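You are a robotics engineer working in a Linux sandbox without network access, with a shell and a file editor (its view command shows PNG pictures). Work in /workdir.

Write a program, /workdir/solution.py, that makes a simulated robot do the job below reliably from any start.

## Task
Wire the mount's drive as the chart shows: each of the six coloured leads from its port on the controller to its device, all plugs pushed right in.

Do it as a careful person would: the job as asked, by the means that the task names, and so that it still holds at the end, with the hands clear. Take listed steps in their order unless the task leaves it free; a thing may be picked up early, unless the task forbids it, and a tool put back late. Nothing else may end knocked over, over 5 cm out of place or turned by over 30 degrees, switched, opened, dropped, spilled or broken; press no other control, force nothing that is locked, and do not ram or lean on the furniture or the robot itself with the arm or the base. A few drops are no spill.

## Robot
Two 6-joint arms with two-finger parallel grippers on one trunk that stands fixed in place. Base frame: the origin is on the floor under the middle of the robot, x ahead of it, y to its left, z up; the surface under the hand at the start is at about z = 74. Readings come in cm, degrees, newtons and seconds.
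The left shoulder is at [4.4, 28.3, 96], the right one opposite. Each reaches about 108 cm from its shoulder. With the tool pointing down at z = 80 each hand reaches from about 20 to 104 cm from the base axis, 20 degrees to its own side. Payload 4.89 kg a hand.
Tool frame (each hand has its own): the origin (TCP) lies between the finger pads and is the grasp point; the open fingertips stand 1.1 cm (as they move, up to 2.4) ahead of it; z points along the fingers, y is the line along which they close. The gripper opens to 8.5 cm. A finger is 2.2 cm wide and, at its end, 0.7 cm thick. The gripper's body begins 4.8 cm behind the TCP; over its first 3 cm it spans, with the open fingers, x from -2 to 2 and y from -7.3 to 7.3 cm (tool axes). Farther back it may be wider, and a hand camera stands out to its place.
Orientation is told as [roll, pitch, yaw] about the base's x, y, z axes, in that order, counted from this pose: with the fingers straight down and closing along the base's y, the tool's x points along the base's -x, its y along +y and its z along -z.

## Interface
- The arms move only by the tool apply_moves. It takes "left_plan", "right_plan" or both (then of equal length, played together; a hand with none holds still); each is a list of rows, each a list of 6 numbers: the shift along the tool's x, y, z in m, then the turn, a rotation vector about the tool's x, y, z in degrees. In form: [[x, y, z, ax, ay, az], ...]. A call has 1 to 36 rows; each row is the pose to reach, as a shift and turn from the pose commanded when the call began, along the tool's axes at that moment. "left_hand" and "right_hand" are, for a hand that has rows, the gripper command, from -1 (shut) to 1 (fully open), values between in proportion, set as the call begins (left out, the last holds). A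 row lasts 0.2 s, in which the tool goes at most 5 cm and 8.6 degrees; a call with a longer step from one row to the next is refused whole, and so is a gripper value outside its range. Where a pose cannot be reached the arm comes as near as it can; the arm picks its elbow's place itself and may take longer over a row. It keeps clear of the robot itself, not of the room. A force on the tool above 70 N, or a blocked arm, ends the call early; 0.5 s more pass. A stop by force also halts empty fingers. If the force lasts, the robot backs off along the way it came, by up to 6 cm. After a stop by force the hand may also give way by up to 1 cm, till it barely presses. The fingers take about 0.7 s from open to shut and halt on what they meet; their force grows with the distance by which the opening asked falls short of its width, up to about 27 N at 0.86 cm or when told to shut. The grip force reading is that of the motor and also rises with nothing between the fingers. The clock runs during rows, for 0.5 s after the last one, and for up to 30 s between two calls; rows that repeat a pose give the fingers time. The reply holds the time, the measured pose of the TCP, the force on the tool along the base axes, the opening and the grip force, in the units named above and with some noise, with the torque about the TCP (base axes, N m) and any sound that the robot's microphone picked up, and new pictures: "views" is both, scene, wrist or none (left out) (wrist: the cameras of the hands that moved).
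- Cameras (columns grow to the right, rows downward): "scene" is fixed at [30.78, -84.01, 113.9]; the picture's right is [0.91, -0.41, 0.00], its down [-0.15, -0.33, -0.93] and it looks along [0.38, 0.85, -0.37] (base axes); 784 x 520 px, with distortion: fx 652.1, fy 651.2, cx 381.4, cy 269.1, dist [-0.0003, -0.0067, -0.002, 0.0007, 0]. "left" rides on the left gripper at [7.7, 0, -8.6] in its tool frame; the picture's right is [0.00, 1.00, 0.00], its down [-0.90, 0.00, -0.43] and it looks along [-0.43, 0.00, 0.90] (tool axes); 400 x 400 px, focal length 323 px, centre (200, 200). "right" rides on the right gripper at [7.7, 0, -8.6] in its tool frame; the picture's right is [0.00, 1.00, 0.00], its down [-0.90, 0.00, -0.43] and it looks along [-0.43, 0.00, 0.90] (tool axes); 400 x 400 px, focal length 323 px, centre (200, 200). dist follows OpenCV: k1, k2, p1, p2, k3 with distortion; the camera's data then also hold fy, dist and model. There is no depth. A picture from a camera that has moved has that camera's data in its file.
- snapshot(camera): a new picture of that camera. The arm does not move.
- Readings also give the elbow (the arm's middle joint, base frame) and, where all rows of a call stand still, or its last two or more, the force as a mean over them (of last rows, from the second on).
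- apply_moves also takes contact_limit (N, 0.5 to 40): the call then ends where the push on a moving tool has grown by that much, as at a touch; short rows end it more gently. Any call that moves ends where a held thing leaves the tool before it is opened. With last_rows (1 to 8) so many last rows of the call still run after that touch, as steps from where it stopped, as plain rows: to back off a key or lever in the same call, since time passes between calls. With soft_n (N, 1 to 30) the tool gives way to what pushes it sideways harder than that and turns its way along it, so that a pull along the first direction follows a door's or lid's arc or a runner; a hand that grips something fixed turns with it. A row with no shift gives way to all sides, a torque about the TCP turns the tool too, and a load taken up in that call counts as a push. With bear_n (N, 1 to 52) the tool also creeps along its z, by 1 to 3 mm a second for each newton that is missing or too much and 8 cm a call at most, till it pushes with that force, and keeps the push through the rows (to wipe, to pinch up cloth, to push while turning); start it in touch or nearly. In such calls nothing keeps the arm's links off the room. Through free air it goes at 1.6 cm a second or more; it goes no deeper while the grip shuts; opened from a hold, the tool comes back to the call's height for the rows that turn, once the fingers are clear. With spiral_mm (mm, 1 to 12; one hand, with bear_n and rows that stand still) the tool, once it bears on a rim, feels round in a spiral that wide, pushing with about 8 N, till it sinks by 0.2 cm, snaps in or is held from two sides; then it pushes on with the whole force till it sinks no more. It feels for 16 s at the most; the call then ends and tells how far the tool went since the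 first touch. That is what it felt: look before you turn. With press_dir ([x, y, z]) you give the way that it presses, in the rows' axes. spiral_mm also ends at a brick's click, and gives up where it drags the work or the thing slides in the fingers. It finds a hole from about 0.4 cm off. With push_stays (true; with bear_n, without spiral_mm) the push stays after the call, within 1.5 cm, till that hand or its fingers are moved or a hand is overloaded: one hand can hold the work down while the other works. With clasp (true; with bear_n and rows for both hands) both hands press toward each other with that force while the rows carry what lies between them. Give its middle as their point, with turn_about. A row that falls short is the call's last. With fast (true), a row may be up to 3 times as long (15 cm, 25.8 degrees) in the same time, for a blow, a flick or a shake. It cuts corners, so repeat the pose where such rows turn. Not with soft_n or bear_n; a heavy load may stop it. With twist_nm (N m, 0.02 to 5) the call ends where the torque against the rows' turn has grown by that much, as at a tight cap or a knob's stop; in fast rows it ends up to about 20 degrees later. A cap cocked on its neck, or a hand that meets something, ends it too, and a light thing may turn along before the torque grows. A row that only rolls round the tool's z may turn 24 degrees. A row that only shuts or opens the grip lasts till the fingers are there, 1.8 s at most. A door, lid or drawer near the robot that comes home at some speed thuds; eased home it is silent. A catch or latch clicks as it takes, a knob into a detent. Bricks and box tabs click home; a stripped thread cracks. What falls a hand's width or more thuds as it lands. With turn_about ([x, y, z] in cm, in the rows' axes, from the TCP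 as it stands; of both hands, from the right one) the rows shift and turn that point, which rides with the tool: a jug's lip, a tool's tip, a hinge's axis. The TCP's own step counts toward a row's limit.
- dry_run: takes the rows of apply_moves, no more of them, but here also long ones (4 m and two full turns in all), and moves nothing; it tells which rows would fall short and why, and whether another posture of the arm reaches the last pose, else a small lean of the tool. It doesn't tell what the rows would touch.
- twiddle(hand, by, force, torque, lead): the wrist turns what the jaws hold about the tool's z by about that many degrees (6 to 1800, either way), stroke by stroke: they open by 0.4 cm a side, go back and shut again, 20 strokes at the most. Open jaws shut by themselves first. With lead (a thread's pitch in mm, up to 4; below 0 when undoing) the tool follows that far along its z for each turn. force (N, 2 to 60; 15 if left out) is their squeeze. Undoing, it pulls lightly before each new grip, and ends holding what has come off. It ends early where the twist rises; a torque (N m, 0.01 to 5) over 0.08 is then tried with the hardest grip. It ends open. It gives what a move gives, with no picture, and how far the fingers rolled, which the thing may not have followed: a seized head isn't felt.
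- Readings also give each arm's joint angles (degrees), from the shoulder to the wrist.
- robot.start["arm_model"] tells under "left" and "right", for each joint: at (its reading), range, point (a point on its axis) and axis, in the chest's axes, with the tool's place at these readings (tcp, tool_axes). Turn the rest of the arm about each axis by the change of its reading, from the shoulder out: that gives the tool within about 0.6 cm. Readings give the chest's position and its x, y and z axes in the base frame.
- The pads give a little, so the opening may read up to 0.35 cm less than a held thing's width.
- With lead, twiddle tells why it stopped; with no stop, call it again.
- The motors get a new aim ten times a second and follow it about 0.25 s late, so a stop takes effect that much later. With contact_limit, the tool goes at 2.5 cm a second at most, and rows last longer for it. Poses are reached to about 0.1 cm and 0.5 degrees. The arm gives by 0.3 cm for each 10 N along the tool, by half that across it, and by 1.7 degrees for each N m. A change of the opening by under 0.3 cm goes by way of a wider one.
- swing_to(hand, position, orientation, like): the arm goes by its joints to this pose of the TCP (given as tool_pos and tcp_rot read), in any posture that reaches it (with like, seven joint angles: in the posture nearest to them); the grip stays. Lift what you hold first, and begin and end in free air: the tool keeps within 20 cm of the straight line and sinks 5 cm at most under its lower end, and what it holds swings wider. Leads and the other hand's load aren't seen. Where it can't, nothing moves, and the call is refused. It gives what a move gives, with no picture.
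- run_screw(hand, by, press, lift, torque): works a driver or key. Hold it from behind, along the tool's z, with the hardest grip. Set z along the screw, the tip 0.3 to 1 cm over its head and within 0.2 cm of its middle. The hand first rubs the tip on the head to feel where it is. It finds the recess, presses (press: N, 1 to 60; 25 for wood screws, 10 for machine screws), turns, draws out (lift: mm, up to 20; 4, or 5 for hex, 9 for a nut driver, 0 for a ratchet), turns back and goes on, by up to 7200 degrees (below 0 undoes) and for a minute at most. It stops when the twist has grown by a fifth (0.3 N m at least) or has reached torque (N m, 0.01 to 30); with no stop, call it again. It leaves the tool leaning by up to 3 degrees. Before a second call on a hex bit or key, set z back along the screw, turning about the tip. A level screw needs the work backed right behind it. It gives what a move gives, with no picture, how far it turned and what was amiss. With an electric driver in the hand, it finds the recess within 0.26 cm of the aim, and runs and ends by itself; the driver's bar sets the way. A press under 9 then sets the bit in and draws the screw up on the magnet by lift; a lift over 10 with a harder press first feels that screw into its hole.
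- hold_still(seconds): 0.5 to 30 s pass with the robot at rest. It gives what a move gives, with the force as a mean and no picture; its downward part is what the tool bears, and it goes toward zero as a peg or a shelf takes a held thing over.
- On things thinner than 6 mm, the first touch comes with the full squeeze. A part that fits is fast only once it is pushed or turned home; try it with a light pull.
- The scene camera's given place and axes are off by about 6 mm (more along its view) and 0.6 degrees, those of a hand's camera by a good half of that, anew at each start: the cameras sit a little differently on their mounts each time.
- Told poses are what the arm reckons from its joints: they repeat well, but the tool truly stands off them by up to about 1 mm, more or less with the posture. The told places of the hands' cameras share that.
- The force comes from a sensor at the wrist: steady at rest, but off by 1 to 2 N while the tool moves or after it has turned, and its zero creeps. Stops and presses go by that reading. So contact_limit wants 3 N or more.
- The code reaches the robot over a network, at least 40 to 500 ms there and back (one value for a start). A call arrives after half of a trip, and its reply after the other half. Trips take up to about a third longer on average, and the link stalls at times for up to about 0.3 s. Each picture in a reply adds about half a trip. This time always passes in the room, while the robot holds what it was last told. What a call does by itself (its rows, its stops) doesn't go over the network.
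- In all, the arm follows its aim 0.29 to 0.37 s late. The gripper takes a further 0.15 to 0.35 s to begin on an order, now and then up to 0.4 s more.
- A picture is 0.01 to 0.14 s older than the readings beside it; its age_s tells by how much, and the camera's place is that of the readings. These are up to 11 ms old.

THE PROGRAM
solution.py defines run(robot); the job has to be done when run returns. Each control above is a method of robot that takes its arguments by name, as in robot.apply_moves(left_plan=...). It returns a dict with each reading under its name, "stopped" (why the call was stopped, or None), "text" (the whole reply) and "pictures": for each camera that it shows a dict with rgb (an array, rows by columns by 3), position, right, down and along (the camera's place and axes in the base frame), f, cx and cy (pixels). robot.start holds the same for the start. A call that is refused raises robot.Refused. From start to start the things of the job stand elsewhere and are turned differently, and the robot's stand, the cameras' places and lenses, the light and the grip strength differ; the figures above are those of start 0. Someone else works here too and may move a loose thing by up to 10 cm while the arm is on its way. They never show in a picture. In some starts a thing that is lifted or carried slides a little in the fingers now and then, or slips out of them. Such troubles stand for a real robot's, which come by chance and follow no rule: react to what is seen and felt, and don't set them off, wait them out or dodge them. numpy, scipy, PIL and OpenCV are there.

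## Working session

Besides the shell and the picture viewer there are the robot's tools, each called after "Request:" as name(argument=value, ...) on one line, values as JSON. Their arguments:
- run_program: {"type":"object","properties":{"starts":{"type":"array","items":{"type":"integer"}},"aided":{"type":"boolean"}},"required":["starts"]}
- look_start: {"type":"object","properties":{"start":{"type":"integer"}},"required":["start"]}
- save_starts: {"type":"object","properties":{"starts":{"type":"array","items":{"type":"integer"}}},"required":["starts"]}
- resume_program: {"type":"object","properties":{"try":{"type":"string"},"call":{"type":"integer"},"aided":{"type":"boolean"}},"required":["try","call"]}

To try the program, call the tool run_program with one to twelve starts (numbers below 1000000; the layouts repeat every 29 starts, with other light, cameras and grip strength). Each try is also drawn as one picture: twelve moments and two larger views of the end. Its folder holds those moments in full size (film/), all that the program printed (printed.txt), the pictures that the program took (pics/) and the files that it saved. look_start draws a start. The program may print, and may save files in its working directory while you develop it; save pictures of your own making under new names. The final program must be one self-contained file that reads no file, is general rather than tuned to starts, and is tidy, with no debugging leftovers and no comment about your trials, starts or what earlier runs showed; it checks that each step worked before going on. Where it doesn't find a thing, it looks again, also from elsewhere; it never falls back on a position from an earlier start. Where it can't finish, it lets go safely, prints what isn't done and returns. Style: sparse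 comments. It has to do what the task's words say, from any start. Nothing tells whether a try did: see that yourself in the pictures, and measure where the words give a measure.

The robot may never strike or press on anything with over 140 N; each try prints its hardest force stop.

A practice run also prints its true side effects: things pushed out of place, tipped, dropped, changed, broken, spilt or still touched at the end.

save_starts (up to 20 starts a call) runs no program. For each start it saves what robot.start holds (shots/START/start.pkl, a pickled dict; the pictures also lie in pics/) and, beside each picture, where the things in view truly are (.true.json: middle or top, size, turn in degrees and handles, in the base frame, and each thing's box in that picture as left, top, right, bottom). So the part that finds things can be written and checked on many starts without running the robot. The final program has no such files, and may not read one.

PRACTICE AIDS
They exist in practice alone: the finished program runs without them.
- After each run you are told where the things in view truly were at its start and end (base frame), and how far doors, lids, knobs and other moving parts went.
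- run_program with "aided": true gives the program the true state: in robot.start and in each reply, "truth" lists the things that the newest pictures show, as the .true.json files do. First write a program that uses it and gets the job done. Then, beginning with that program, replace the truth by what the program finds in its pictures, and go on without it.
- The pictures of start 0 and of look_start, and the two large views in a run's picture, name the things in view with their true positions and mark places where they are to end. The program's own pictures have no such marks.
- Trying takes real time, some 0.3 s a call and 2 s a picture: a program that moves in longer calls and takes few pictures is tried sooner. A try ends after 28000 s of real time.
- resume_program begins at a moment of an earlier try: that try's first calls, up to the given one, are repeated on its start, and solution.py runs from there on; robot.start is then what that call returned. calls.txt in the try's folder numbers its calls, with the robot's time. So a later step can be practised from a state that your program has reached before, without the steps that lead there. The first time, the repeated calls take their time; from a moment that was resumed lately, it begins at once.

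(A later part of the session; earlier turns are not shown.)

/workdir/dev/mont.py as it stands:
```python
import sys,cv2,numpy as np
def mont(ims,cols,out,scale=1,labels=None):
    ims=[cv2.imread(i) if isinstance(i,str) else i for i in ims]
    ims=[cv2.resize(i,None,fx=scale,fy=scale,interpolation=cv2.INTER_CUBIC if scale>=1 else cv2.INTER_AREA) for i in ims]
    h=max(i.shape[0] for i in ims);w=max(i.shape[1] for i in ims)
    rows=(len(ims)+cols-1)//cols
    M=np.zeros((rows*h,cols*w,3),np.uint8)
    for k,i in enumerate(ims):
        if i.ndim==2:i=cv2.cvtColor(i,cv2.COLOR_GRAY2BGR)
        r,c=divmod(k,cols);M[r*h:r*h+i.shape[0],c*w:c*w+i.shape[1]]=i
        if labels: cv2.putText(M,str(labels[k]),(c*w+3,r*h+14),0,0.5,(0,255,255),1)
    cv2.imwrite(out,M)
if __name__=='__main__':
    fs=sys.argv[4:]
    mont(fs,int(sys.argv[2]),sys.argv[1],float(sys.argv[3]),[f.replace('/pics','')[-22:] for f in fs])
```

```bash
cd /workdir && cat src/e_job.py
```

```text
# ---------------------------------------------------------------- the job

ROUNDS = 45

# Leads wait side by side in lanes, behind the loops of those that are plugged in.
LANES = (-43.5, -31, -18.5, -6, 6, 18.5, 31, 43.5)
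LANE_FRONT, LANE_BACK = -19, -42
# The hand's course in laying a cable down: ahead of its goal and above it, in hanging lengths.
LAYING = np.array([(1.08, 0, 1.02), (0.62, 0, 0.8), (0.28, 0, 0.46), (0.04, 0, 0.04)])


def raised(tool):
    """The pose straight above, at a height that clears all plugs and cables."""
    return Pose([*tool.p[:2], max(tool.p[2], TABLE + 11)], tool.R)


def grip_on(plug):
    """The tool pose for holding a plug; the hand leans back to stay clear of the boxes."""
    forward = plug.R[:, 0]
    R = euler(0, np.clip(-np.degrees(np.arcsin(forward[2])), -25, 25) - 12, heading(forward)) @ DOWN
    return Pose(plug.p - 0.15 * forward - 2.1 * R[:, 2], R)


def between_pads(plug):
    """A plug's pose in the tool frame once the pads have centred and squared it."""
    forward = unit(plug.R[:, 0] * [1, 0, 1])
    return Pose(plug.p * [1, 0, 1], np.c_[forward, [0, 1, 0], np.cross(forward, [0, 1, 0])])


class Job:
    def __init__(self, robot):
        self.arms = Arms(robot)
        self.rail = None
        self.rails = {}
        self.seated = set()
        self.hand, self.surveys = "left", 0
        self.failures, self.layings = Counter(), Counter()
        self.chance = np.random.default_rng(0)

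    def locate_rail(self):
        views = []
        for x, z, tilt in ((58, 103, 22), (50, 106, 15), (64, 103, 30)):
            for y in (10, -5, -20):
                views += self.arms.move({hand: Pose([x, y + 22 * SIDE[hand], z], euler(0, -tilt, 0) @ DOWN)
                                         for hand in HANDS}, opening=8.5, look=True)
            self.rail, quality = find_rail(views)
            debug("rough", self.rail.p, heading(self.rail.R[:, 0]), quality)
            if quality > 0.5:
                return
        raise Trouble("the controller and the devices were not found")

    def calibrate(self, shift):
        looks = ((33, 50, 0, 0), (23, 50, 0, 0), (27, 58, 24, 0), (28, 50, 20, 30), (28, 50, -12, 25),
                 (27, 58, -24, 0), (28, 50, -20, -30), (28, 50, 12, -25), (26, 68, 0, 0), (27, 36, 0, 0))
        views = []
        for look in looks:
            views += self.arms.move({hand: self.rail @ aim(np.array([3, 20 * SIDE[hand] + shift, 6]), *look)
                                     for hand in HANDS}, settle=3, opening=8.5, look=True)
        for hand in HANDS:
            self.arms.mounts[hand] = fit_mount([v for v in views if v.hand == hand])

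    def locate_sockets(self, shift):
        views = []
        for y, tilt in ((15, 58), (7, 45), (0, 62), (-7, 45), (-15, 58)):
            views += self.arms.move({hand: self.rail @ aim(np.array([0, 20 * SIDE[hand] + y + shift, 4]), 19, tilt)
                                     for hand in HANDS}, settle=3, look=True)
        # Each arm reckons its pose a little differently, so each keeps its own rail.
        self.rails = {hand: fit_rail([v for v in views if v.hand == hand], self.rail) for hand in HANDS}
        self.rail = Pose(np.mean([r.p for r in self.rails.values()], 0),
                         euler(yaw=np.mean([heading(r.R[:, 0]) for r in self.rails.values()])))

    def survey(self):
        """The leads as they lie now. No two surveys in a row look from the same places."""
        self.surveys += 1
        views = []
        for k, y in enumerate(np.linspace(-21, 21, 8)[::SIDE[self.hand]], self.surveys):
            x, z, pitch = ((-17, 33, 11), (-33, 34, 14), (-44, 32, 2))[k % 3]
            R = euler(0, pitch, 0) @ DOWN
            views += self.arms.move({hand: self.rail @ Pose([x, 24 * SIDE[hand] + y, z] - R @ NOMINAL_MOUNT.p, R)
                                     for hand in HANDS}, opening=8.5, look=True)
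        for y in list(self.seated):
            shares = np.array([v.shows(SOCKETS[y], self.seat(v.hand, y).p) for v in views])
            if (shares < 0.3).sum() > 2 * (shares > 0.3).sum():
                debug("gone", y, shares.ravel())
                self.seated.remove(y)
        return Scene(views, self.rail, (-50, -54), (0, 54), 0.25)

    def inspect(self):
        """Looks along all sockets and notes which hold their plug right in."""
        views = []
        for y in (15, 9, 3, -3, -9, -15):
            views += self.arms.move({hand: self.rail @ aim(np.array([0, 19 * SIDE[hand] + y, SOCKET_Z]), 21, 34)
                                     for hand in HANDS}, opening=8.5, look=True)
        self.seated = set()
        for y, colour in SOCKETS.items():
            hand = HANDS[y < 0]
            seat = self.seat(hand, y)
            near = [v for v in views if v.hand == hand and abs(seat.into(v.camera.p)[1]) < 9]
            pose, support = fit_plug(near, colour, seat, (0.5, 0.05, 0.03, 0, 1, 1), 0.3)
            debug("inspect", colour, y, seat.into(pose.p), support)
            if support > 0.55 and seat.into(pose.p)[0] > -0.25:
                self.seated.add(y)

    def park(self, *hands):
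        self.arms.move({hand: [raised(self.arms.pose(hand)), Pose([52, 48 * SIDE[hand], 100], DOWN)] for hand in hands})

    def work_with(self, hand):
        self.hand = hand
        self.park(HANDS[hand == "left"])

    def seat(self, hand, y):
        return self.rails[hand] @ Pose([-BODY[0], y, SOCKET_Z])

    def in_socket(self, plug, y):
        x, across, z = self.rail.into(plug.pose.p) - [-BODY[0], y, SOCKET_Z]
        return x > -1.6 and abs(across) < 1 and abs(z) < 1.3

    def can_take(self, hand, tool, opening):
        """Whether the hand reaches the pose and is clear of the rail and the plugs in it there."""
        x, y, z = self.rail.into(tool.out(gripper_points(opening))).T
        on_plug = (x > -3.8) & (abs(y[:, None] - list(self.seated)) < 0.8).any(1)
        height = np.select([x > 1, x > -0.2, on_plug, x > -1.2], [10.5, 7.8, SOCKET_Z + 0.7, BOARD_Z + 0.1], -1)
        return (reach_left(hand, tool) > 1 and abs(wrist_turn(hand, tool)) < 165 and abs(heading(-tool.R[:, 0])) < 165
                and not ((z < height) & (abs(y) < 40)).any())

    def grip_for(self, hand, scene, plug):
        """The best tool pose for taking a plug, and how crowded the fingers' places are."""
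        tool = grip_on(plug.pose)
        lowest = tool.out(finger_parts(1.6)[0])[:, 2].min()
        best = None, np.inf
        for floor, penalty in ((TABLE + 0.15, 0), (TABLE + 0.5, 0.15)):
            higher = tool.shifted(UP * max(floor - lowest, 0))
            limit = max(floor, lowest)
            cost = penalty + scene.crowding(plug.colour, plug.pose, limit if limit > TABLE + 0.45 else 0, BODY[1])
            if cost < best[1] and self.can_take(hand, higher, 2.4):
                best = higher, cost
        return best

    def hand_for(self, *places):
        return max(HANDS, key=lambda hand: min(reach_left(hand, Pose(p, DOWN)) for p in places))

    def loose_plugs(self, scene, colour):
        sockets = set(LEADS[colour].sockets)
        return [plug for plug in scene.plugs[colour]
                if not any(self.in_socket(plug, y) for y in sockets & self.seated)][:len(sockets - self.seated)]

    def begun(self, scene, colour):
        """Whether one of a lead's plugs is in its socket, right in or not."""
        return any(y in self.seated or any(self.in_socket(plug, y) for plug in scene.plugs[colour])
                   for y in LEADS[colour].sockets)

    def course(self, scene, colour):
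        """A lead's cable from a loose end, as far as it can be followed."""
        paths = [scene.cable(plug) for plug in self.loose_plugs(scene, colour)]
        for y in self.seated & set(LEADS[colour].sockets):
            if not paths:
                path = scene.cable(Plug(colour, self.seat(self.hand, y)))
                paths = [np.vstack([path, *[path[-1:]] * (CABLE_LENGTH - len(path))])[::-1]]
        return max(paths, key=len, default=np.zeros((0, 3)))

    def next_plug(self, scene, colour):
        """The plug of a lead to do next, and its socket."""
        right, left = sorted(LEADS[colour].sockets)
        free = [y for y in (left, right) if y not in self.seated]
        plugs = self.loose_plugs(scene, colour)
        for plug, y in itertools.product(plugs, free):
            if self.in_socket(plug, y) or len(free) == 1:
                return plug, y
        # The left leg of the lead's U goes to the left socket, so that no loop forms, and the
        # first plug moves away from the second, so that its cable does not cover that.
        options = []
        for plug in plugs:
            y, outward = (left, 1) if bends_left(np.vstack([plug.pose.p, scene.cable(plug)])) else (right, -1)
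            spread = outward * (y - self.rail.into(plug.pose.p)[1]) - 6
            options.append((max(spread, -3 * spread), plug, y))
        if not options:
            raise Trouble(f"no {colour} plug was found")
        return min(options, key=lambda option: option[0])[1:]

    def lies_ready(self, scene, colour, paths):
        """Whether a lead lies by itself behind the loops, with its plugs free and facing forward."""
        plugs = [plug.pose for plug in self.loose_plugs(scene, colour)]
        return (len(plugs) == 2
                and all(norm(paths[colour][:, None, :2] - paths[other][:, :2]).min() > 0.7 for other in paths if other != colour)
                and all(self.rail.into(plug.p)[0] < LANE_FRONT and plug.R[0, 0] > 0
                        and scene.crowding(colour, plug, 0, BODY[1]) < 0.5 for plug in plugs))

    def plan_laying(self, scene, unready=None):
        """The first step of the cheapest way to have all loose leads lie ready, each near its
        sockets: a colour and a lane, or None if nothing needs moving."""
        paths = {colour: self.course(scene, colour) for colour in COLOURS if not self.begun(scene, colour)}
        paths = {colour: path for colour, path in paths.items() if len(path) > 5}
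        staying, moving, in_lane = {}, {}, {}
        for colour, path in paths.items():
            x, y, _ = self.rail.into(scene.points[colour]).T
            home = np.mean(LEADS[colour].sockets)
            ready = colour != unready and self.lies_ready(scene, colour, paths)
            staying[colour] = ((y.mean() - home) / 10) ** 2 if ready else 45
            for lane in LANES:
                tops = self.lifted(middle_of(path), 23), self.lifted(self.rail.out([0, lane, 0]), 23)
                too_far = min(reach_left(self.hand_for(*tops), Pose(p, DOWN)) for p in tops) < 3
                moving[colour, lane] = 4 + 7 * self.layings[colour] + ((lane - home) / 10) ** 2 + 100 * too_far
                in_lane[colour, lane] = 12 * min(np.sum((x < LANE_FRONT) & (abs(y - lane) < 5.5)) / 20, 1)
        in_way = {(a, b): scene.hindrance(a, paths[a], paths[b]) for a, b in itertools.permutations(paths, 2)}

        @lru_cache(None)
        def cheapest(unmoved, lanes):
            options = [(sum(staying[colour] for colour in unmoved), None)]
            for colour, lane in itertools.product(sorted(unmoved), sorted(lanes)):
                others = unmoved - {colour}
                cost = moving[colour, lane] + sum(in_lane[other, lane] + in_way[other, colour] for other in others)
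                options.append((cost + cheapest(others, lanes - {lane})[0], (colour, lane)))
            return min(options, key=lambda option: option[0])

        u, l, seq = frozenset(paths), frozenset(LANES), []  # DEV
        while cheapest(u, l)[1]: c, y = cheapest(u, l)[1]; seq.append(f"{c}>{y}"); u, l = u - {c}, l - {y}  # DEV
        debug("plan", cheapest(frozenset(paths), frozenset(LANES))[0], *seq, {c[0]: round(v, 1) for c, v in staying.items()}, {a[0] + b[0]: round(v, 1) for (a, b), v in in_way.items() if v > 0.1})
        return cheapest(frozenset(paths), frozenset(LANES))[1]

    def holds(self, scene, colour, path, best):
        """Places to take a cable by, near its point number best and clear of other leads, the
        best first: each point's number, and a level pose there with x along the path."""
        options = []
        for k in 2 + np.flatnonzero(norm(path[2:-1] - path[1:-2])):
            hold = Pose(path[k], euler(yaw=heading(path[k + 1] - path[k - 1])))
            luck = 0.3 * self.failures[colour] * self.chance.random()
            options.append((3 * scene.crowding(colour, hold, 0, 0.6) + 0.1 * abs(k - best) ** 1.5 + luck, k, hold))
        return [option[1:] for option in sorted(options)]

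    def lifted(self, point, length):
        """Where a cable that is taken at point goes up to, so that this length of it hangs free."""
        x, y, _ = self.rail.into(point)
        return self.rail.out([min(x + 0.4 * length, -14), y, length + 6])

    def lay(self, colour, hold, goal, hanging, anchor=None, tether=0):
        """Takes a cable at hold, lifts it till its end hangs free and lays it so that the held
        point comes to goal, keeping within tether of anchor. hanging: from goal to where the
        plugs are to lie. Gives False if no hand can do that."""
        length = norm(hanging)
        top = self.lifted(hold.p, length)
        course = Pose(goal.p, euler(yaw=heading(hanging))).out(length * LAYING + [3, 0, 0])
        course = np.vstack([hold.p + 2 * UP, top, [*course[0, :2], top[2]], course, goal.p])
        if anchor is not None:
            course = anchor + unit(course - anchor) * np.minimum(norm(course - anchor), tether)[:, None]
        course = np.vstack([[*hold.p[:2], max(hold.p[2] - 0.9, TABLE + 0.05)], course]) + fingertip(1) * UP
        options = []
        for hand, flip in itertools.product(HANDS, (0, 180)):
            tools = [Pose(p, (hold if k < 3 else goal).R @ euler(yaw=flip) @ DOWN) for k, p in enumerate(course)]
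            turns = [wrist_turn(hand, tool) for tool in tools]
            if np.ptp(turns) < 175 and all(self.can_take(hand, tool, 2.0) for tool in tools):
                options.append((0.1 * max(map(abs, turns)) - min(reach_left(hand, tool) for tool in tools), hand, tools))
        if not options:
            return False
        _, hand, tools = min(options, key=lambda option: option[0])
        debug("lay", colour, hand, self.rail.into([hold.p, goal.p]).round(1).tolist(), round(heading(-tools[0].R[:, 0])), round(heading(-tools[-1].R[:, 0])), length)
        self.work_with(hand)
        self.lower_onto(hand, tools[0], 2.0)
        self.arms.nudge(hand, opening=0)
        for path, options in ((tools[1:3], {"contact_limit": 8}), (tools[3:4], {}), (tools[4:], {})):
            if not 0.12 < self.arms.opening(hand) < 0.6 or self.arms.now["stopped"]:
                debug("cable", self.arms.opening(hand))
                self.arms.move({hand: tools[1]}, step=1.5, contact_limit=8)
                self.let_go(hand)
                raise Trouble(f"the {colour} lead could not be lifted")
            self.arms.move({hand: path}, step=1.5, settle=2, look=True, **options)  # DEV look
        self.let_go(hand)
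        return True

    def lay_in_lane(self, scene, colour, lane):
        self.layings[colour] += 1
        path = self.course(scene, colour)
        yaws = (-90, 90) if bends_left(path) else (90, -90)
        for (k, hold), yaw in itertools.product(self.holds(scene, colour, path, CABLE_LENGTH // 2), yaws):
            goal = self.rail @ Pose([LANE_BACK, lane, 0.4], euler(yaw=yaw))
            if self.lay(colour, hold, goal, (max(k, CABLE_LENGTH - k) + 4) * self.rail.R[:, 0]):
                return
        raise Trouble(f"the {colour} lead is out of reach")

    def lay_end(self, scene, colour):
        """Lays the loose end of a lead that has one plug in where there is most room for it."""
        taken, empty = sorted(LEADS[colour].sockets, key=lambda y: y not in self.seated)
        anchor, side = self.seat(self.hand, taken).out([-SLEEVE_END, 0, 0]), np.sign(empty - taken)
        goals = [self.rail @ Pose([x, taken + side * y, 0.4], euler(yaw=180 + side * yaw))
                 for x, y, yaw in itertools.product(range(-34, -9, 2), range(-8, 24, 2), (50, 75, 100))]
        for k, hold in self.holds(scene, colour, self.course(scene, colour)[:24], 4):
            plugs, behind = np.array([goal.out([[-k - SLEEVE_END, 0, 0], [5, 0, 0]]) for goal in goals]).swapaxes(0, 1)
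            slack = CABLE_LENGTH - k - 10 - norm(behind - anchor)
            x, y, _ = self.rail.into(plugs).T
            costs = (np.maximum(4.5 - scene.room(colour, plugs), 0) + np.maximum(-slack, 0.1 * slack)
                     + np.maximum(x + 12, 0) + 0.03 * abs(y - empty) + 0.03 * abs(x + 24))
            goal = goals[costs.argmin()]
            if self.lay(colour, hold, goal, -(k + 4) * goal.R[:, 0], anchor, CABLE_LENGTH - k - 3):
                return
        raise Trouble(f"the {colour} lead cannot be laid free")

    def look_closely(self, hand, place):
        yaw = heading(self.rail.R[:, 0])
        above = Pose(place + [4.4, 0, 11.5], euler(0, -5, yaw) @ DOWN)
        poses = aim(place, 20, 35, yaw - 45), aim(place, 22, 45, yaw), aim(place, 20, 35, yaw + 45), above
        views = [self.arms.move({hand: pose}, opening=8.5, look=True)[0] for pose in poses]
        middle = self.rails[hand].into(place)
        return Scene(views, self.rails[hand], middle - 7, middle + 7, 0.15)

    def measure(self, scene, plug):
        """A plug's exact pose, from a close look."""
        starts = [p.pose for p in scene.plugs[plug.colour] if norm(p.pose.p - plug.pose.p) < 1.5] or [plug.pose]
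        fits = [fit_plug(scene.views, plug.colour, starts[0] @ Pose([0, 0, 0], euler(roll)), (0.5, 0.5, 0.5, 25, 20, 15))
                for roll in (0, 90)]
        debug("measure", plug.colour, *[f"{self.rail.into(p.p)} {Rotation.from_matrix(p.R).as_euler('xyz', degrees=True).round(1)} {q:.2f}" for p, q in fits])
        pose, support = max(fits, key=lambda fit: fit[1])
        if support < 0.45:
            raise Trouble(f"the {plug.colour} plug does not show where it was")
        if pose.p[2] < TABLE + 0.88 and abs(pose.R[2, 0]) < 0.07:
            pose = Pose([*pose.p[:2], scene.rail.p[2] + BODY[2]], euler(yaw=heading(pose.R[:, 0])))
        return Plug(plug.colour, pose)

    def lower_onto(self, hand, tool, opening):
        """Brings the fingers down round something."""
        self.arms.move({hand: [raised(tool), tool.shifted(4 * UP)]}, opening=opening, settle=1)
        self.arms.move({hand: tool}, step=0.5, settle=1, contact_limit=6)
        if norm(self.arms.pose(hand).p - tool.p) > 0.3:
            self.rise(hand)
            raise Trouble("the fingers met something on their way down")

    def rise(self, hand, **options):
        return self.arms.move({hand: raised(self.arms.pose(hand))}, step=2, **options)

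    def let_go(self, hand, **options):
        self.arms.nudge(hand, opening=max(2.3, self.arms.opening(hand) + 0.6))
        return self.rise(hand, **options)

    def held_now(self, view, colour, held, slack=(0.15, 0.05, 0.25, 0, 5, 2)):
        """The plug's pose in the hand, corrected if the view shows that it has slid."""
        seen, support = fit_plug([view], colour, view.tool @ held, slack, 0.6)
        seen = between_pads(view.tool.inverse() @ seen)
        slide = norm(view.project(seen.p, view.mount) - view.project(held.p, view.mount))
        debug("held", self.arms.opening(view.hand), held.p, held.into(seen.p), turn_vector(held.R.T @ seen.R)[1], slide, support)
        if support < 0.35:
            raise Trouble(f"the {colour} plug does not sit well in the fingers")
        return seen if slide > 2.5 else held

    def pick(self, hand, plug, tool):
        """Takes a plug and gives its pose in the hand."""
        self.lower_onto(hand, tool, 2.4)
        view, = self.arms.nudge(hand, opening=0, look=True)
        try:
            if not 1.28 < self.arms.opening(hand) < 1.66:
                raise Trouble(f"the {plug.colour} plug was not gripped squarely")
            return self.held_now(view, plug.colour, between_pads(view.tool.inverse() @ plug.pose))
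        except Trouble:
            self.let_go(hand)
            raise

    def carry(self, hand, goal):
        start = self.arms.pose(hand)
        view, = self.arms.move({hand: [raised(start), raised(goal), goal]}, step=2.5, contact_limit=8, look=True)
        if self.arms.opening(hand) < 1.2:
            raise Trouble("the plug slipped out of the fingers")
        if norm(self.arms.pose(hand).p - goal.p) > 0.5:
            raise Trouble("the lead caught on its way")
        return view

    def push(self, hand, held, seat, tip):
        """Pushes the plug along the socket's axis; gives whether it snapped home and the gap left."""
        ahead, rest = seat.R[:, 0], self.arms.force(hand)
        snapped = False
        for step in [0.6] + [0.3] * 12:
            self.arms.nudge(hand, step * ahead)
            gap = -seat.into(self.arms.pose(hand).out(held.p))[0]
            force = (rest - self.arms.force(hand)) @ ahead
            snapped |= "snap" in str(self.arms.now.get("heard"))
            if force > (12 if snapped else 8 if gap > tip - 0.3 else 22) or gap < -0.5:
                break
        debug("push", snapped, gap - tip * (not snapped), rest - self.arms.force(hand))
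        for _ in range(2):
            load = self.arms.force(hand) - rest
            if norm(load) > 3:
                self.arms.nudge(hand, 0.033 * load)
        return snapped, gap

    def plug_in(self, hand, colour, y, held):
        seat, tip = self.seat(hand, y), LEADS[colour].tip

        def tool(gap, dy=0.0, dz=0.0):
            return seat @ Pose([-gap, dy, dz]) @ held.inverse()

        view = self.carry(hand, tool(tip + 1))
        for dy, dz in ((0, 0), (0, 0.17), (0, -0.17), (0, 0.34), (0, -0.34), (0.15, 0), (-0.15, 0)):
            held = self.held_now(view, colour, held)
            self.arms.place(hand, tool(tip + 0.35, dy, dz))
            snapped, gap = self.push(hand, held, seat, tip)
            if snapped or gap < tip - 0.6:
                return snapped
            view, = self.arms.nudge(hand, -0.9 * seat.R[:, 0], look=True)
        raise Trouble(f"the {colour} plug did not go in")

    def set_down(self, hand, place, held, rolls=(0,)):
        """Lays the plug back at its place, turned about its axis by the first roll that can be done."""
        tools = [Pose(place.p + 0.2 * UP, place.R @ euler(roll)) @ held.inverse() for roll in (*rolls, 0)]
        tools = [tool.shifted(UP * max(TABLE + 0.3 - tool.out(gripper_points(2.4))[:, 2].min(), 0)) for tool in tools]
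        tool = next((tool for tool in tools if self.can_take(hand, tool, 2.4)), tools[-1])
        if self.arms.opening(hand) > 0.2:
            self.arms.move({hand: [raised(self.arms.pose(hand)), raised(tool), tool]}, step=2.5, contact_limit=8)
        self.let_go(hand)

    def connect(self, survey, plug, y):
        colour = plug.colour
        hand = self.hand_for(plug.pose.p, self.rail.out([-6, y, SOCKET_Z]))
        seat = self.seat(hand, y)
        self.work_with(hand)
        scene = self.look_closely(hand, plug.pose.p)
        plug = self.measure(scene, plug)
        if self.in_socket(plug, y):
            held = self.pick(hand, plug, grip_on(plug.pose))
            snapped, _ = self.push(hand, held, seat, np.inf)
        else:
            tool, crowding = self.grip_for(hand, scene, plug)
            debug("crowding", crowding)
            if crowding > 0.5 + 0.25 * self.failures[colour]:
                self.free(survey, colour)
            held = self.pick(hand, plug, tool)
            if len(LEADS[colour].rim) == 2 and self.arms.opening(hand) < 1.48:
                self.set_down(hand, tool @ held, held, (55, -55)[::(-1) ** self.failures[colour]])
                raise Trouble(f"the {colour} plug lay on its side")
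            try:
                snapped = self.plug_in(hand, colour, y, held)
            except Trouble:
                self.set_down(hand, tool @ held, held)
                raise
        pose, support = fit_plug(self.let_go(hand, look=True), colour, seat, (0.5, 0.1, 0, 0, 0, 2), 0.3)
        debug("seated", colour, y, seat.into(pose.p), support)
        if support < 0.5 or seat.into(pose.p)[0] < (-0.3 if snapped else -0.15):
            raise Trouble(f"the {colour} plug is not right in")
        self.seated.add(y)
        self.failures[colour] = 0

    def free(self, scene, colour):
        """Lays a lead anew because its plug cannot be taken, and gives this attempt up."""
        if self.begun(scene, colour):
            self.lay_end(scene, colour)
        elif step := self.plan_laying(scene, colour):
            self.lay_in_lane(scene, *step)
        raise Trouble(f"the {colour} plug did not lie free")

    def next_lead(self, scene):
        """A lead that is begun comes first, then the innermost; one that keeps failing waits."""
        def cost(colour):
            aside = min((abs(self.rail.into(plug.pose.p)[1]) for plug in scene.plugs[colour]), default=100)
            return self.failures[colour] // 3 - 1.5 * self.begun(scene, colour) + aside / 100
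        return min((colour for y, colour in SOCKETS.items() if y not in self.seated), key=cost)

    def wire(self):
        for _ in range(ROUNDS):
            scene = self.survey()
            colour = self.next_lead(scene)
            try:
                if step := not self.begun(scene, colour) and self.plan_laying(scene):
                    colour, lane = step
                    self.lay_in_lane(scene, colour, lane)
                elif self.failures[colour] % 3 == 2:
                    self.free(scene, colour)
                else:
                    self.connect(scene, *self.next_plug(scene, colour))
            except Trouble as trouble:
                debug("TROUBLE", trouble)
                self.failures[colour] += 1
            if len(self.seated) == len(SOCKETS):
                self.inspect()
                if len(self.seated) == len(SOCKETS):
                    return


def run(robot):
    job = Job(robot)
    job.locate_rail()
    job.calibrate(0)
    job.locate_sockets(0)
    job.wire()
    print(len(job.seated))
    job.park(*HANDS)
```

```bash
cd /workdir && ls dev runs | head -100 && cat dev/sum.sh && cat dev/stats.py && cat dev/pics.py && cat dev/tv.py && cat dev/tool.py; df -h /workdir | tail -1; nproc; free -g
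```

```text
dev:
base.py
cal.py
cal2.py
cal5.pkl
lg.py
mont.py
old_c_leads.py
pics.py
rail0.py
src_v1
stats.py
sum.sh
t.py
t_carve.py
t_held.py
t_init.py
t_plan.py
t_rail.py
t_slide.py
tool.py
tv.py

runs:
002_start1
004_start0
005_start0
005_start29
005_start58
006_start0
007_start17
007_start19
007_start3
007_start5
008_start0
009_start1
009_start12
009_start13
009_start17
009_start19
009_start2
009_start21
009_start24
009_start3
009_start4
009_start5
009_start9
010_start10
010_start17
010_start21
010_start24
010_start5
010_start9
011_start1
012_start13
012_start17
012_start2
012_start21
012_start24
012_start28
012_start29
012_start4
012_start5
012_start9
cd /workdir/runs; for d in $1_*; do echo "== $d lays $(grep -c '] lay ' $d/log.txt) seated $(grep -c '] seated' $d/log.txt) pushes $(grep -h '] push' $d/log.txt | awk '{printf "%s", substr($3,1,1)}') $(tail -1 $d/log.txt)"; grep "TROUBLE\|gone\|Error\|  ! " $d/log.txt | grep -v "None snap" | cut -c1-130 | head -${2:-14}; done
import sys,glob,re,numpy as np
from collections import defaultdict
np.set_printoptions(precision=2,suppress=True,linewidth=200)
D=defaultdict(list)
for pre in sys.argv[1:]:
  for f in glob.glob(f'/workdir/runs/{pre}_*/log.txt'):
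    run=f.split('/')[-2].replace('_start','/')
    for l in open(f):
        w=l.split()
        if len(w)<2: continue
        tag=run+w[0];n=[float(x) for x in re.findall(r'-?\d+\.?\d*',l.split(']',1)[-1])]
        if w[1]=='measure': D['measure'].append((max(n[6],n[13]),tag+w[2][0]));D['pitch'].append((n[4],tag));D['yaw'].append((n[5],tag))
        if w[1]=='held': D['held sup'].append((n[-1],tag));D['slide'].append((n[-2],tag));D['opening'].append((n[0],tag))
        if w[1]=='seated': D['seated sup'].append((n[-1],tag+w[2][0]));D['seated x'].append((n[1],tag+w[2][0]))
        if w[1]=='inspect': D['insp sup'].append((n[-1],run+w[2][0]));D['insp x'].append((n[1],run+w[2][0]))
        if w[1]=='crowding' and n: D['crowd'].append((n[0],tag))
        if w[1]=='push': D['push F'].append((n[1],tag));D['push side'].append((np.hypot(n[2],n[3]),tag));D['gap'].append((n[0],tag))
        if w[1]=='mount': D['matches'].append((n[6],run));D['pad err'].append((n[8],run))
        if w[1]=='rough': D['rough'].append((n[-1],run))
        if w[1]=='rail': D['rims'].append((n[9],run));D['rim err'].append((n[10],run))
for k,v in D.items():
    v.sort();print(k,len(v),'med %.2f'%v[len(v)//2][0],'| low',*['%.2f %s'%a for a in v[:3]],'| high',*['%.2f %s'%a for a in v[-3:]])
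from tool import *
ims=[];lab=[]
for a in sys.argv[1:]:
    if '_' in a: run=a;L=load(run);continue
    ks=range(int(a.split('-')[0]),int(a.split('-')[-1])+1)
    for k in ks:
        for c,p in L[k][1]['pictures'].items():
            im=(255*(bgr(p)/255)**.75).astype(np.uint8)
            ims.append(im if c=='scene' else im[::-1,::-1].copy());lab.append(f"{run[9:]}:{k} {L[k][0].split('/')[-1]} {c[0]}")
mont(ims,4 if len(ims)!=5 and len(ims)<17 else 5,'../v/a.png',1 if len(ims)<9 else .8,lab)
from tool import *
import os;H=int(os.environ.get('H',50));ims=[];lab=[]
for a in sys.argv[1:]:
    run,ks=a.split(':');L,M,RL=setup(run);G=[g[i:i+8] for g in groups(L,'survey') for i in range(0,len(g),8)]
    for k in ([g[0] for g in G] if ks=='all' else map(int,ks.split(','))):
        g=[g for g in G if g[0]<=k][-1]
        t0=time.time();sc=Scene(vw(L,M,g),RL['left'],(-50,-54),(0,54),.25);ims.append(topview(sc,6)[:H*6]);print(' '.join(f'{c[0]}{s:.2f}' for c,s,p in sc.found),round(time.time()-t0,1)) if os.environ.get('V') else 0;lab.append(f'{run} {g[0]}-{g[-1]}')
mont(ims,2 if len(ims)<7 else 3,'../v/b.png',1,lab)
from lg import *
import solution as S, re, time
from solution import *
PAL=np.array([(0,0,255),(0,220,220),(255,80,0),(0,200,0),(255,255,255),(255,0,180)])
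def setup(run):
    L=load(run)
    cal=[r for t,r in L if t.endswith('calibrate')][-10:]
    old=S.debug;S.debug=lambda *a:None
    try:
        M,RL=pickle.load(open(f'/workdir/runs/{run}/cal.pkl','rb'))
    except Exception:
        M={h:fit_mount([View(r,h,NOMINAL_MOUNT) for r in cal]) for h in HANDS}
        txt=open(f'/workdir/runs/{run}/log.txt').read()
        rough=Pose(np.array(re.search(r'rail left \[(.*?)\]',txt).group(1).split(),float))
        RL={h:fit_rail([View(r,h,M[h]) for t,r in L if t.endswith('locate_sockets')],rough) for h in HANDS}
        pickle.dump((M,RL),open(f'/workdir/runs/{run}/cal.pkl','wb'))
    S.debug=old
    return L,M,RL
def vw(L,M,ks): return [View(L[k][1],h,M[h]) for k in ks for h in HANDS if h in L[k][1]['pictures']]
def maskim(v): return np.ascontiguousarray(np.where(v.clear[...,None],np.einsum('khw,kc->hwc',np.array(list(v.colours.values()))/255,PAL).clip(0,255),v.rgb[...,::-1]).astype(np.uint8))
def topview(sc,k=7):
    im=np.zeros((52*k,112*k,3),np.uint8)+50
    def px(p): q=sc.rail.into(p);return (int((56-q[1])*k),int((1-q[0])*k))
    al=[(p[2],c,p) for c in range(6) for p in sc.points[COLOURS[c]]]
    for z,c,p in sorted(al,key=lambda a:a[0]): cv2.circle(im,px(p),1,[int(x) for x in PAL[c]*(1 if z>74.5 else .6)],-1)
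    for p in sum(sc.plugs.values(),[]):
        cv2.polylines(im,[np.array([px(q) for q in p.pose.out([[-1.4,.8,0],[1.4,.8,0],[2.6,0,0],[1.4,-.8,0],[-1.4,-.8,0]])])],True,(0,0,0) ,1)
    for c in COLOURS:
        if sc.plugs[c]:
            P=sc.cable(sc.plugs[c][0])
            for i,q in enumerate(P): cv2.circle(im,px(q),3 if i==19 else 1,(0,0,0) if i!=19 else (255,255,0),-1)
    return im
def truth(r):
    out=[]
    for t in r.get('truth',[]):
        if 'plug' in t['name']:
            c=t['name'].split()[0];R=euler(yaw=t['yaw']+90)
            out.append((c,Pose(np.array(t['centre'])-R[:,0]*(LEADS[c].tip-1)/2,R),t))
    return out
def crop(v,pose,colour=None,k=4,r=50,mask=False):
    im=maskim(v) if mask else (255*(v.rgb[...,::-1]/255)**.7).astype(np.uint8)
    c=v.project(pose.p)
    A=np.array([[k,0,k*(r-c[0])],[0,k,k*(r-c[1])]])
    o=cv2.warpAffine(np.ascontiguousarray(im),A,(2*r*k,2*r*k),flags=cv2.INTER_CUBIC)
    P=corners((-1,1),(-1,1),(-1,1))*BODY
    q=(v.project(pose.out(P))-c+r)*k
    for i,j in itertools.combinations(range(8),2):
        if (P[i]!=P[j]).sum()==1: cv2.line(o,tuple(q[i].astype(int)),tuple(q[j].astype(int)),(0,255,0) if colour!='green' else (0,0,255),1)
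    if colour:
        q=(v.project(pose.out([[1.4+LEADS[colour].tip,0,0],[-2.4,0,0]]))-c+r)*k
        for a in q: cv2.circle(o,tuple(a.astype(int)),2,(255,0,255),-1)
    return o
def groups(L,tag):
    ks=[k for k,(t,r) in enumerate(L) if t.endswith(tag) and r.get('pictures')]
    return [list(g) for g in np.split(ks,np.where(np.diff(ks)>1)[0]+1)] if ks else []
def timing(L):
    from collections import defaultdict
    T=defaultdict(lambda:np.zeros(4))
    for (t0,a),(t,b) in zip(L[1:],L[2:]):
        if 't' in a and 't' in b: T[t]+=[1,b['wall']-a['wall'],b['t']-a['t'],len(b['pictures'])]
    for t,v in T.items():print(t,v.round())
class FakeArms:
    def __getattr__(s,n):
        if n=='opening': return lambda h:0.4
        if n=='pose': return lambda h:s.last
        def f(*a,**k):
            if n=='move':
                p=list(a[0].values())[0];s.last=p[-1] if isinstance(p,list) else p
        return f
    last=Pose([50,0,100],DOWN)
def fakejob(L,RL,seated=()):
    class R: start=L[0][1];Refused=KeyError
    j=Job(R);j.rails=RL;j.rail=RL['left'];j.seated=set(seated);j.arms=FakeArms();return j
/dev/vda        252G  5.7G   76G   7% /
2
               total        used        free      shared  buff/cache   available
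Mem:               3           0           2           0           1           3
Swap:              0           0           0
```

View /workdir/runs/012_start13/film.png

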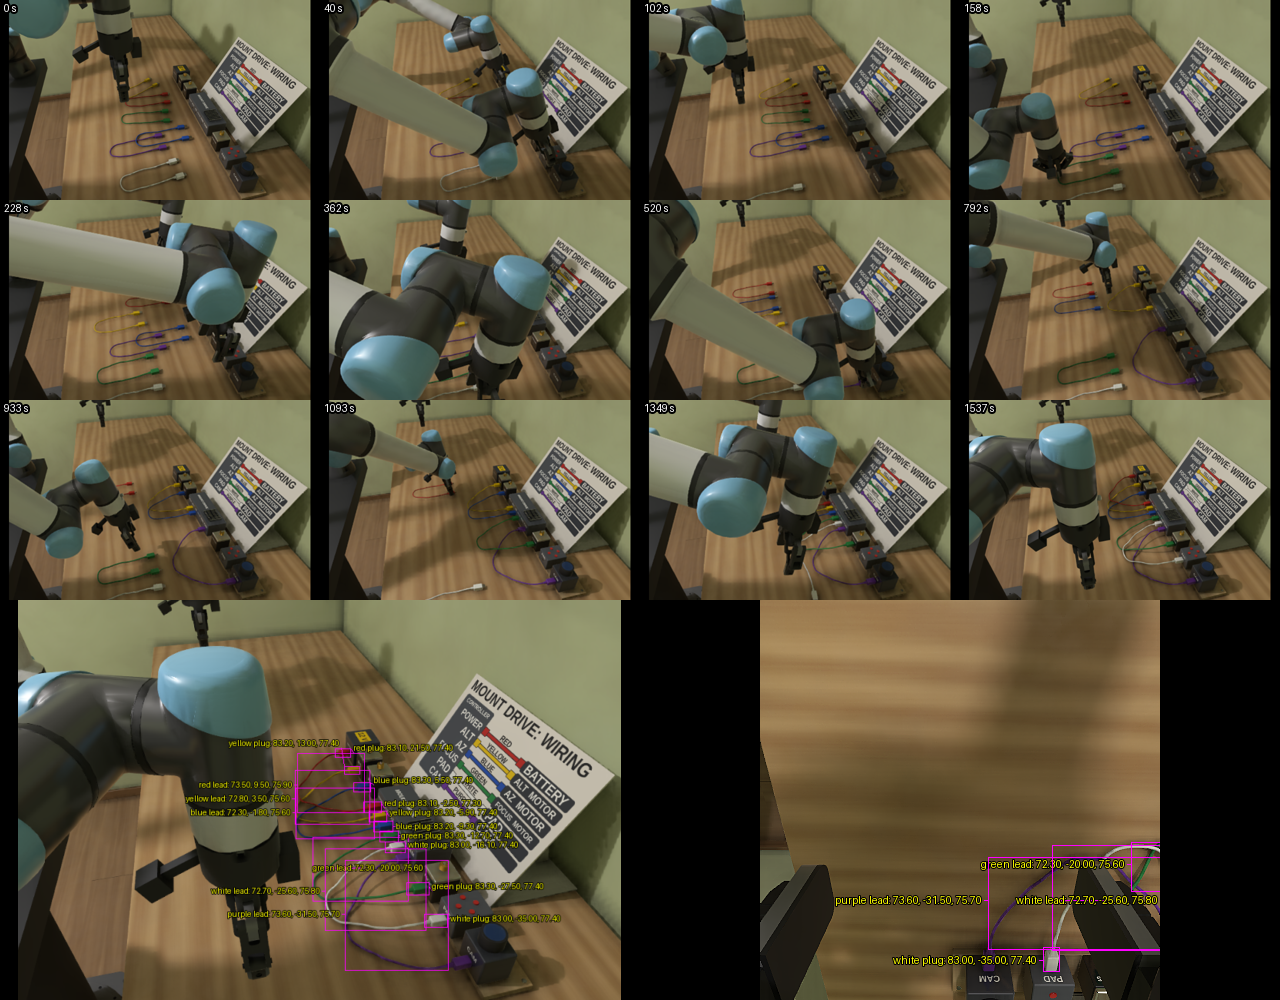

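```bash
cd /workdir && cp -r src dev/src_v2 && python3 dev/stats.py 012 && sh dev/sum.sh 012 6; grep -l "on its side" runs/*/log.txt; cat dev/lg.py
```

```text
rough 10 med 0.75 | low 0.61 012/17 0.64 012/9 0.68 012/21 | high 0.77 012/2 0.79 012/5 0.81 012/28
matches 20 med 2562.00 | low 865.00 012/21 1033.00 012/5 1262.00 012/17 | high 3453.00 012/24 4086.00 012/5 4715.00 012/21
pad err 20 med 0.11 | low 0.05 012/21 0.08 012/13 0.08 012/4 | high 0.15 012/21 0.15 012/17 0.15 012/9
rims 20 med 13.00 | low 12.00 012/13 12.00 012/2 12.00 012/21 | high 14.00 012/29 14.00 012/4 14.00 012/5
rim err 20 med 0.09 | low 0.05 012/28 0.05 012/24 0.06 012/13 | high 0.13 012/5 0.20 012/21 0.22 012/17
measure 123 med 0.98 | low 0.90 012/21[194]w 0.90 012/5[192]w 0.91 012/17[209]w | high 1.00 012/9[192]y 1.00 012/9[309]r 1.00 012/9[387]w
pitch 123 med 0.00 | low -1.80 012/17[209] -1.30 012/21[194] -1.30 012/28[469] | high 1.60 012/21[422] 1.70 012/4[391] 2.70 012/13[179]
yaw 123 med -0.70 | low -97.70 012/4[391] -96.50 012/28[498] -96.50 012/9[387] | high 97.00 012/28[442] 97.30 012/21[394] 97.90 012/9[335]
crowd 123 med 0.00 | low 0.00 012/13[151] 0.00 012/13[179] 0.00 012/13[207] | high 0.04 012/5[466] 0.36 012/2[219] 0.68 012/4[369]
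held sup 242 med 0.97 | low 0.35 012/29[399] 0.40 012/9[390] 0.47 012/2[393] | high 1.00 012/9[223] 1.00 012/9[364] 1.00 012/9[365]
slide 242 med 0.40 | low 0.01 012/21[251] 0.01 012/4[172] 0.01 012/13[439] | high 1.93 012/21[198] 2.15 012/17[213] 2.31 012/17[461]
opening 242 med 1.60 | low 1.60 012/21[137] 1.60 012/21[138] 1.60 012/21[166] | high 1.61 012/29[429] 1.61 012/29[456] 1.61 012/29[457]
push F 120 med 16.32 | low 12.06 012/4[206] 12.13 012/4[179] 12.22 012/9[428] | high 21.77 012/5[364] 21.87 012/24[304] 21.95 012/5[421]
push side 120 med 3.22 | low 0.86 012/4[266] 1.09 012/9[428] 1.31 012/9[371] | high 6.27 012/5[421] 6.49 012/21[146] 6.54 012/13[249]
gap 120 med -0.05 | low -0.13 012/5[175] -0.12 012/21[377] -0.12 012/24[233] | high 0.04 012/21[206] 0.05 012/17[330] 0.16 012/17[192]
seated sup 120 med 1.00 | low 0.77 012/4[518]p 0.81 012/21[150]b 0.81 012/28[201]b | high 1.00 012/9[374]w 1.00 012/9[403]w 1.00 012/9[432]p
seated x 120 med 0.06 | low -0.10 012/17[196]b -0.07 012/21[292]r -0.03 012/9[207]y | high 0.53 012/5[150]b 0.56 012/13[310]b 0.60 012/4[329]g
insp sup 120 med 0.95 | low 0.64 012/28b 0.66 012/13b 0.68 012/2g | high 1.00 012/5w 1.00 012/9r 1.00 012/9y
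insp x 120 med 0.05 | low -0.04 012/13r -0.04 012/24y -0.02 012/17w | high 0.44 012/4g 0.45 012/17b 0.48 012/21b
== 012_start13 lays 8 seated 12 pushes TTTTTTTTTTTT [542] real 1912.722 cpu 40.303 MB 285
[467]    ! plug_in/carry stopped in row 17 (right hand): FORCE None []
[468]    ! connect/set_down stopped in row 14 (right hand): FORCE None []
[470] TROUBLE the lead caught on its way
[487]    ! plug_in/carry stopped in row 17 (right hand): FORCE None []
[488]    ! connect/set_down stopped in row 16 (right hand): FORCE None []
[490] TROUBLE the lead caught on its way
== 012_start17 lays 7 seated 12 pushes TTTTTTTTTTTT [480] real 1800.704 cpu 36.266 MB 287
[49]    ! lay_in_lane/lay None thud []
== 012_start2 lays 6 seated 12 pushes TTTTTTTTTTTT [470] real 1644.525 cpu 34.245 MB 283
[43]    ! wire/survey None None ['left hand out of reach, approached as far as the arm can: row 6 (row 6: joint 3 at its end (1 is
[53]    ! wire/survey None None ['left hand out of reach, approached as far as the arm can: row 12 (row 12: joint 3 at its end (1 
[94]    ! wire/survey None None ['left hand out of reach, approached as far as the arm can: row 6 (row 6: joint 3 at its end (1 is
[243]    ! wire/survey None None ['left hand out of reach, approached as far as the arm can: row 6 (row 6: joint 3 at its end (1 i
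[351]    ! wire/survey None None ['left hand out of reach, approached as far as the arm can: row 8 (row 8: joint 3 at its end (1 i
[413]    ! wire/survey None None ['left hand out of reach, approached as far as the arm can: row 6 (row 6: joint 3 at its end (1 i
== 012_start21 lays 6 seated 12 pushes TTTTTTTTTTTT [475] real 1732.363 cpu 34.123 MB 286
== 012_start24 lays 7 seated 12 pushes TTTTTTTTTTTT [483] real 1735.537 cpu 35.854 MB 284
[32]    ! lay_in_lane/lay None thud []
== 012_start28 lays 9 seated 12 pushes TTTTTTTTTTTT [520] real 1871.332 cpu 39.942 MB 285
[43]    ! wire/survey None None ['left hand out of reach, approached as far as the arm can: row 6 (row 6: joint 3 at its end (1 is
[95]    ! wire/survey None None ['left hand out of reach, approached as far as the arm can: row 6 (row 6: joint 3 at its end (1 is
[105]    ! wire/survey None None ['left hand out of reach, approached as far as the arm can: row 12 (row 12: joint 3 at its end (1
[156]    ! wire/survey None None ['left hand out of reach, approached as far as the arm can: row 12 (row 12: joint 3 at its end (1
[295]    ! wire/survey None None ['left hand out of reach, approached as far as the arm can: row 6 (row 6: joint 3 at its end (1 i
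[316]    ! wire/survey None None ['left hand out of reach, approached as far as the arm can: row 4 (row 4: joint 3 at its end (1 i
== 012_start29 lays 6 seated 12 pushes TTTTTTTTTTTT [473] real 1726.468 cpu 34.263 MB 275
== 012_start4 lays 9 seated 12 pushes TTTTTTTTTTTT [525] real 1858.326 cpu 39.637 MB 282
[378] TROUBLE the red plug did not lie free
== 012_start5 lays 7 seated 12 pushes TTTTTTTTTTTT [487] real 1737.459 cpu 36.370 MB 286
== 012_start9 lays 6 seated 12 pushes TTTTTTTTTTTT [468] real 1653.599 cpu 34.135 MB 281
runs/009_start2/log.txt
import pickle,cv2,numpy as np,sys,glob
sys.path[:0]=['/workdir/dev','/workdir']
from mont import mont
np.set_printoptions(precision=3,suppress=True,linewidth=200)
class Lazy(dict):
    def __getitem__(s,k):
        v=dict.__getitem__(s,k)
        return cv2.imdecode(v,1) if k=='rgb' and v.ndim<3 else v
def load(run):
    f=open(f'/workdir/runs/{run}/log.pkl','rb');L=[]
    try:
        while 1: L+=pickle.load(f)
    except Exception: pass
    for t,r in L:
        r['pictures']={c:Lazy(p) for c,p in r.get('pictures',{}).items()}
    return L
def bgr(p): return np.ascontiguousarray(p['rgb'][:,:,::-1])
```

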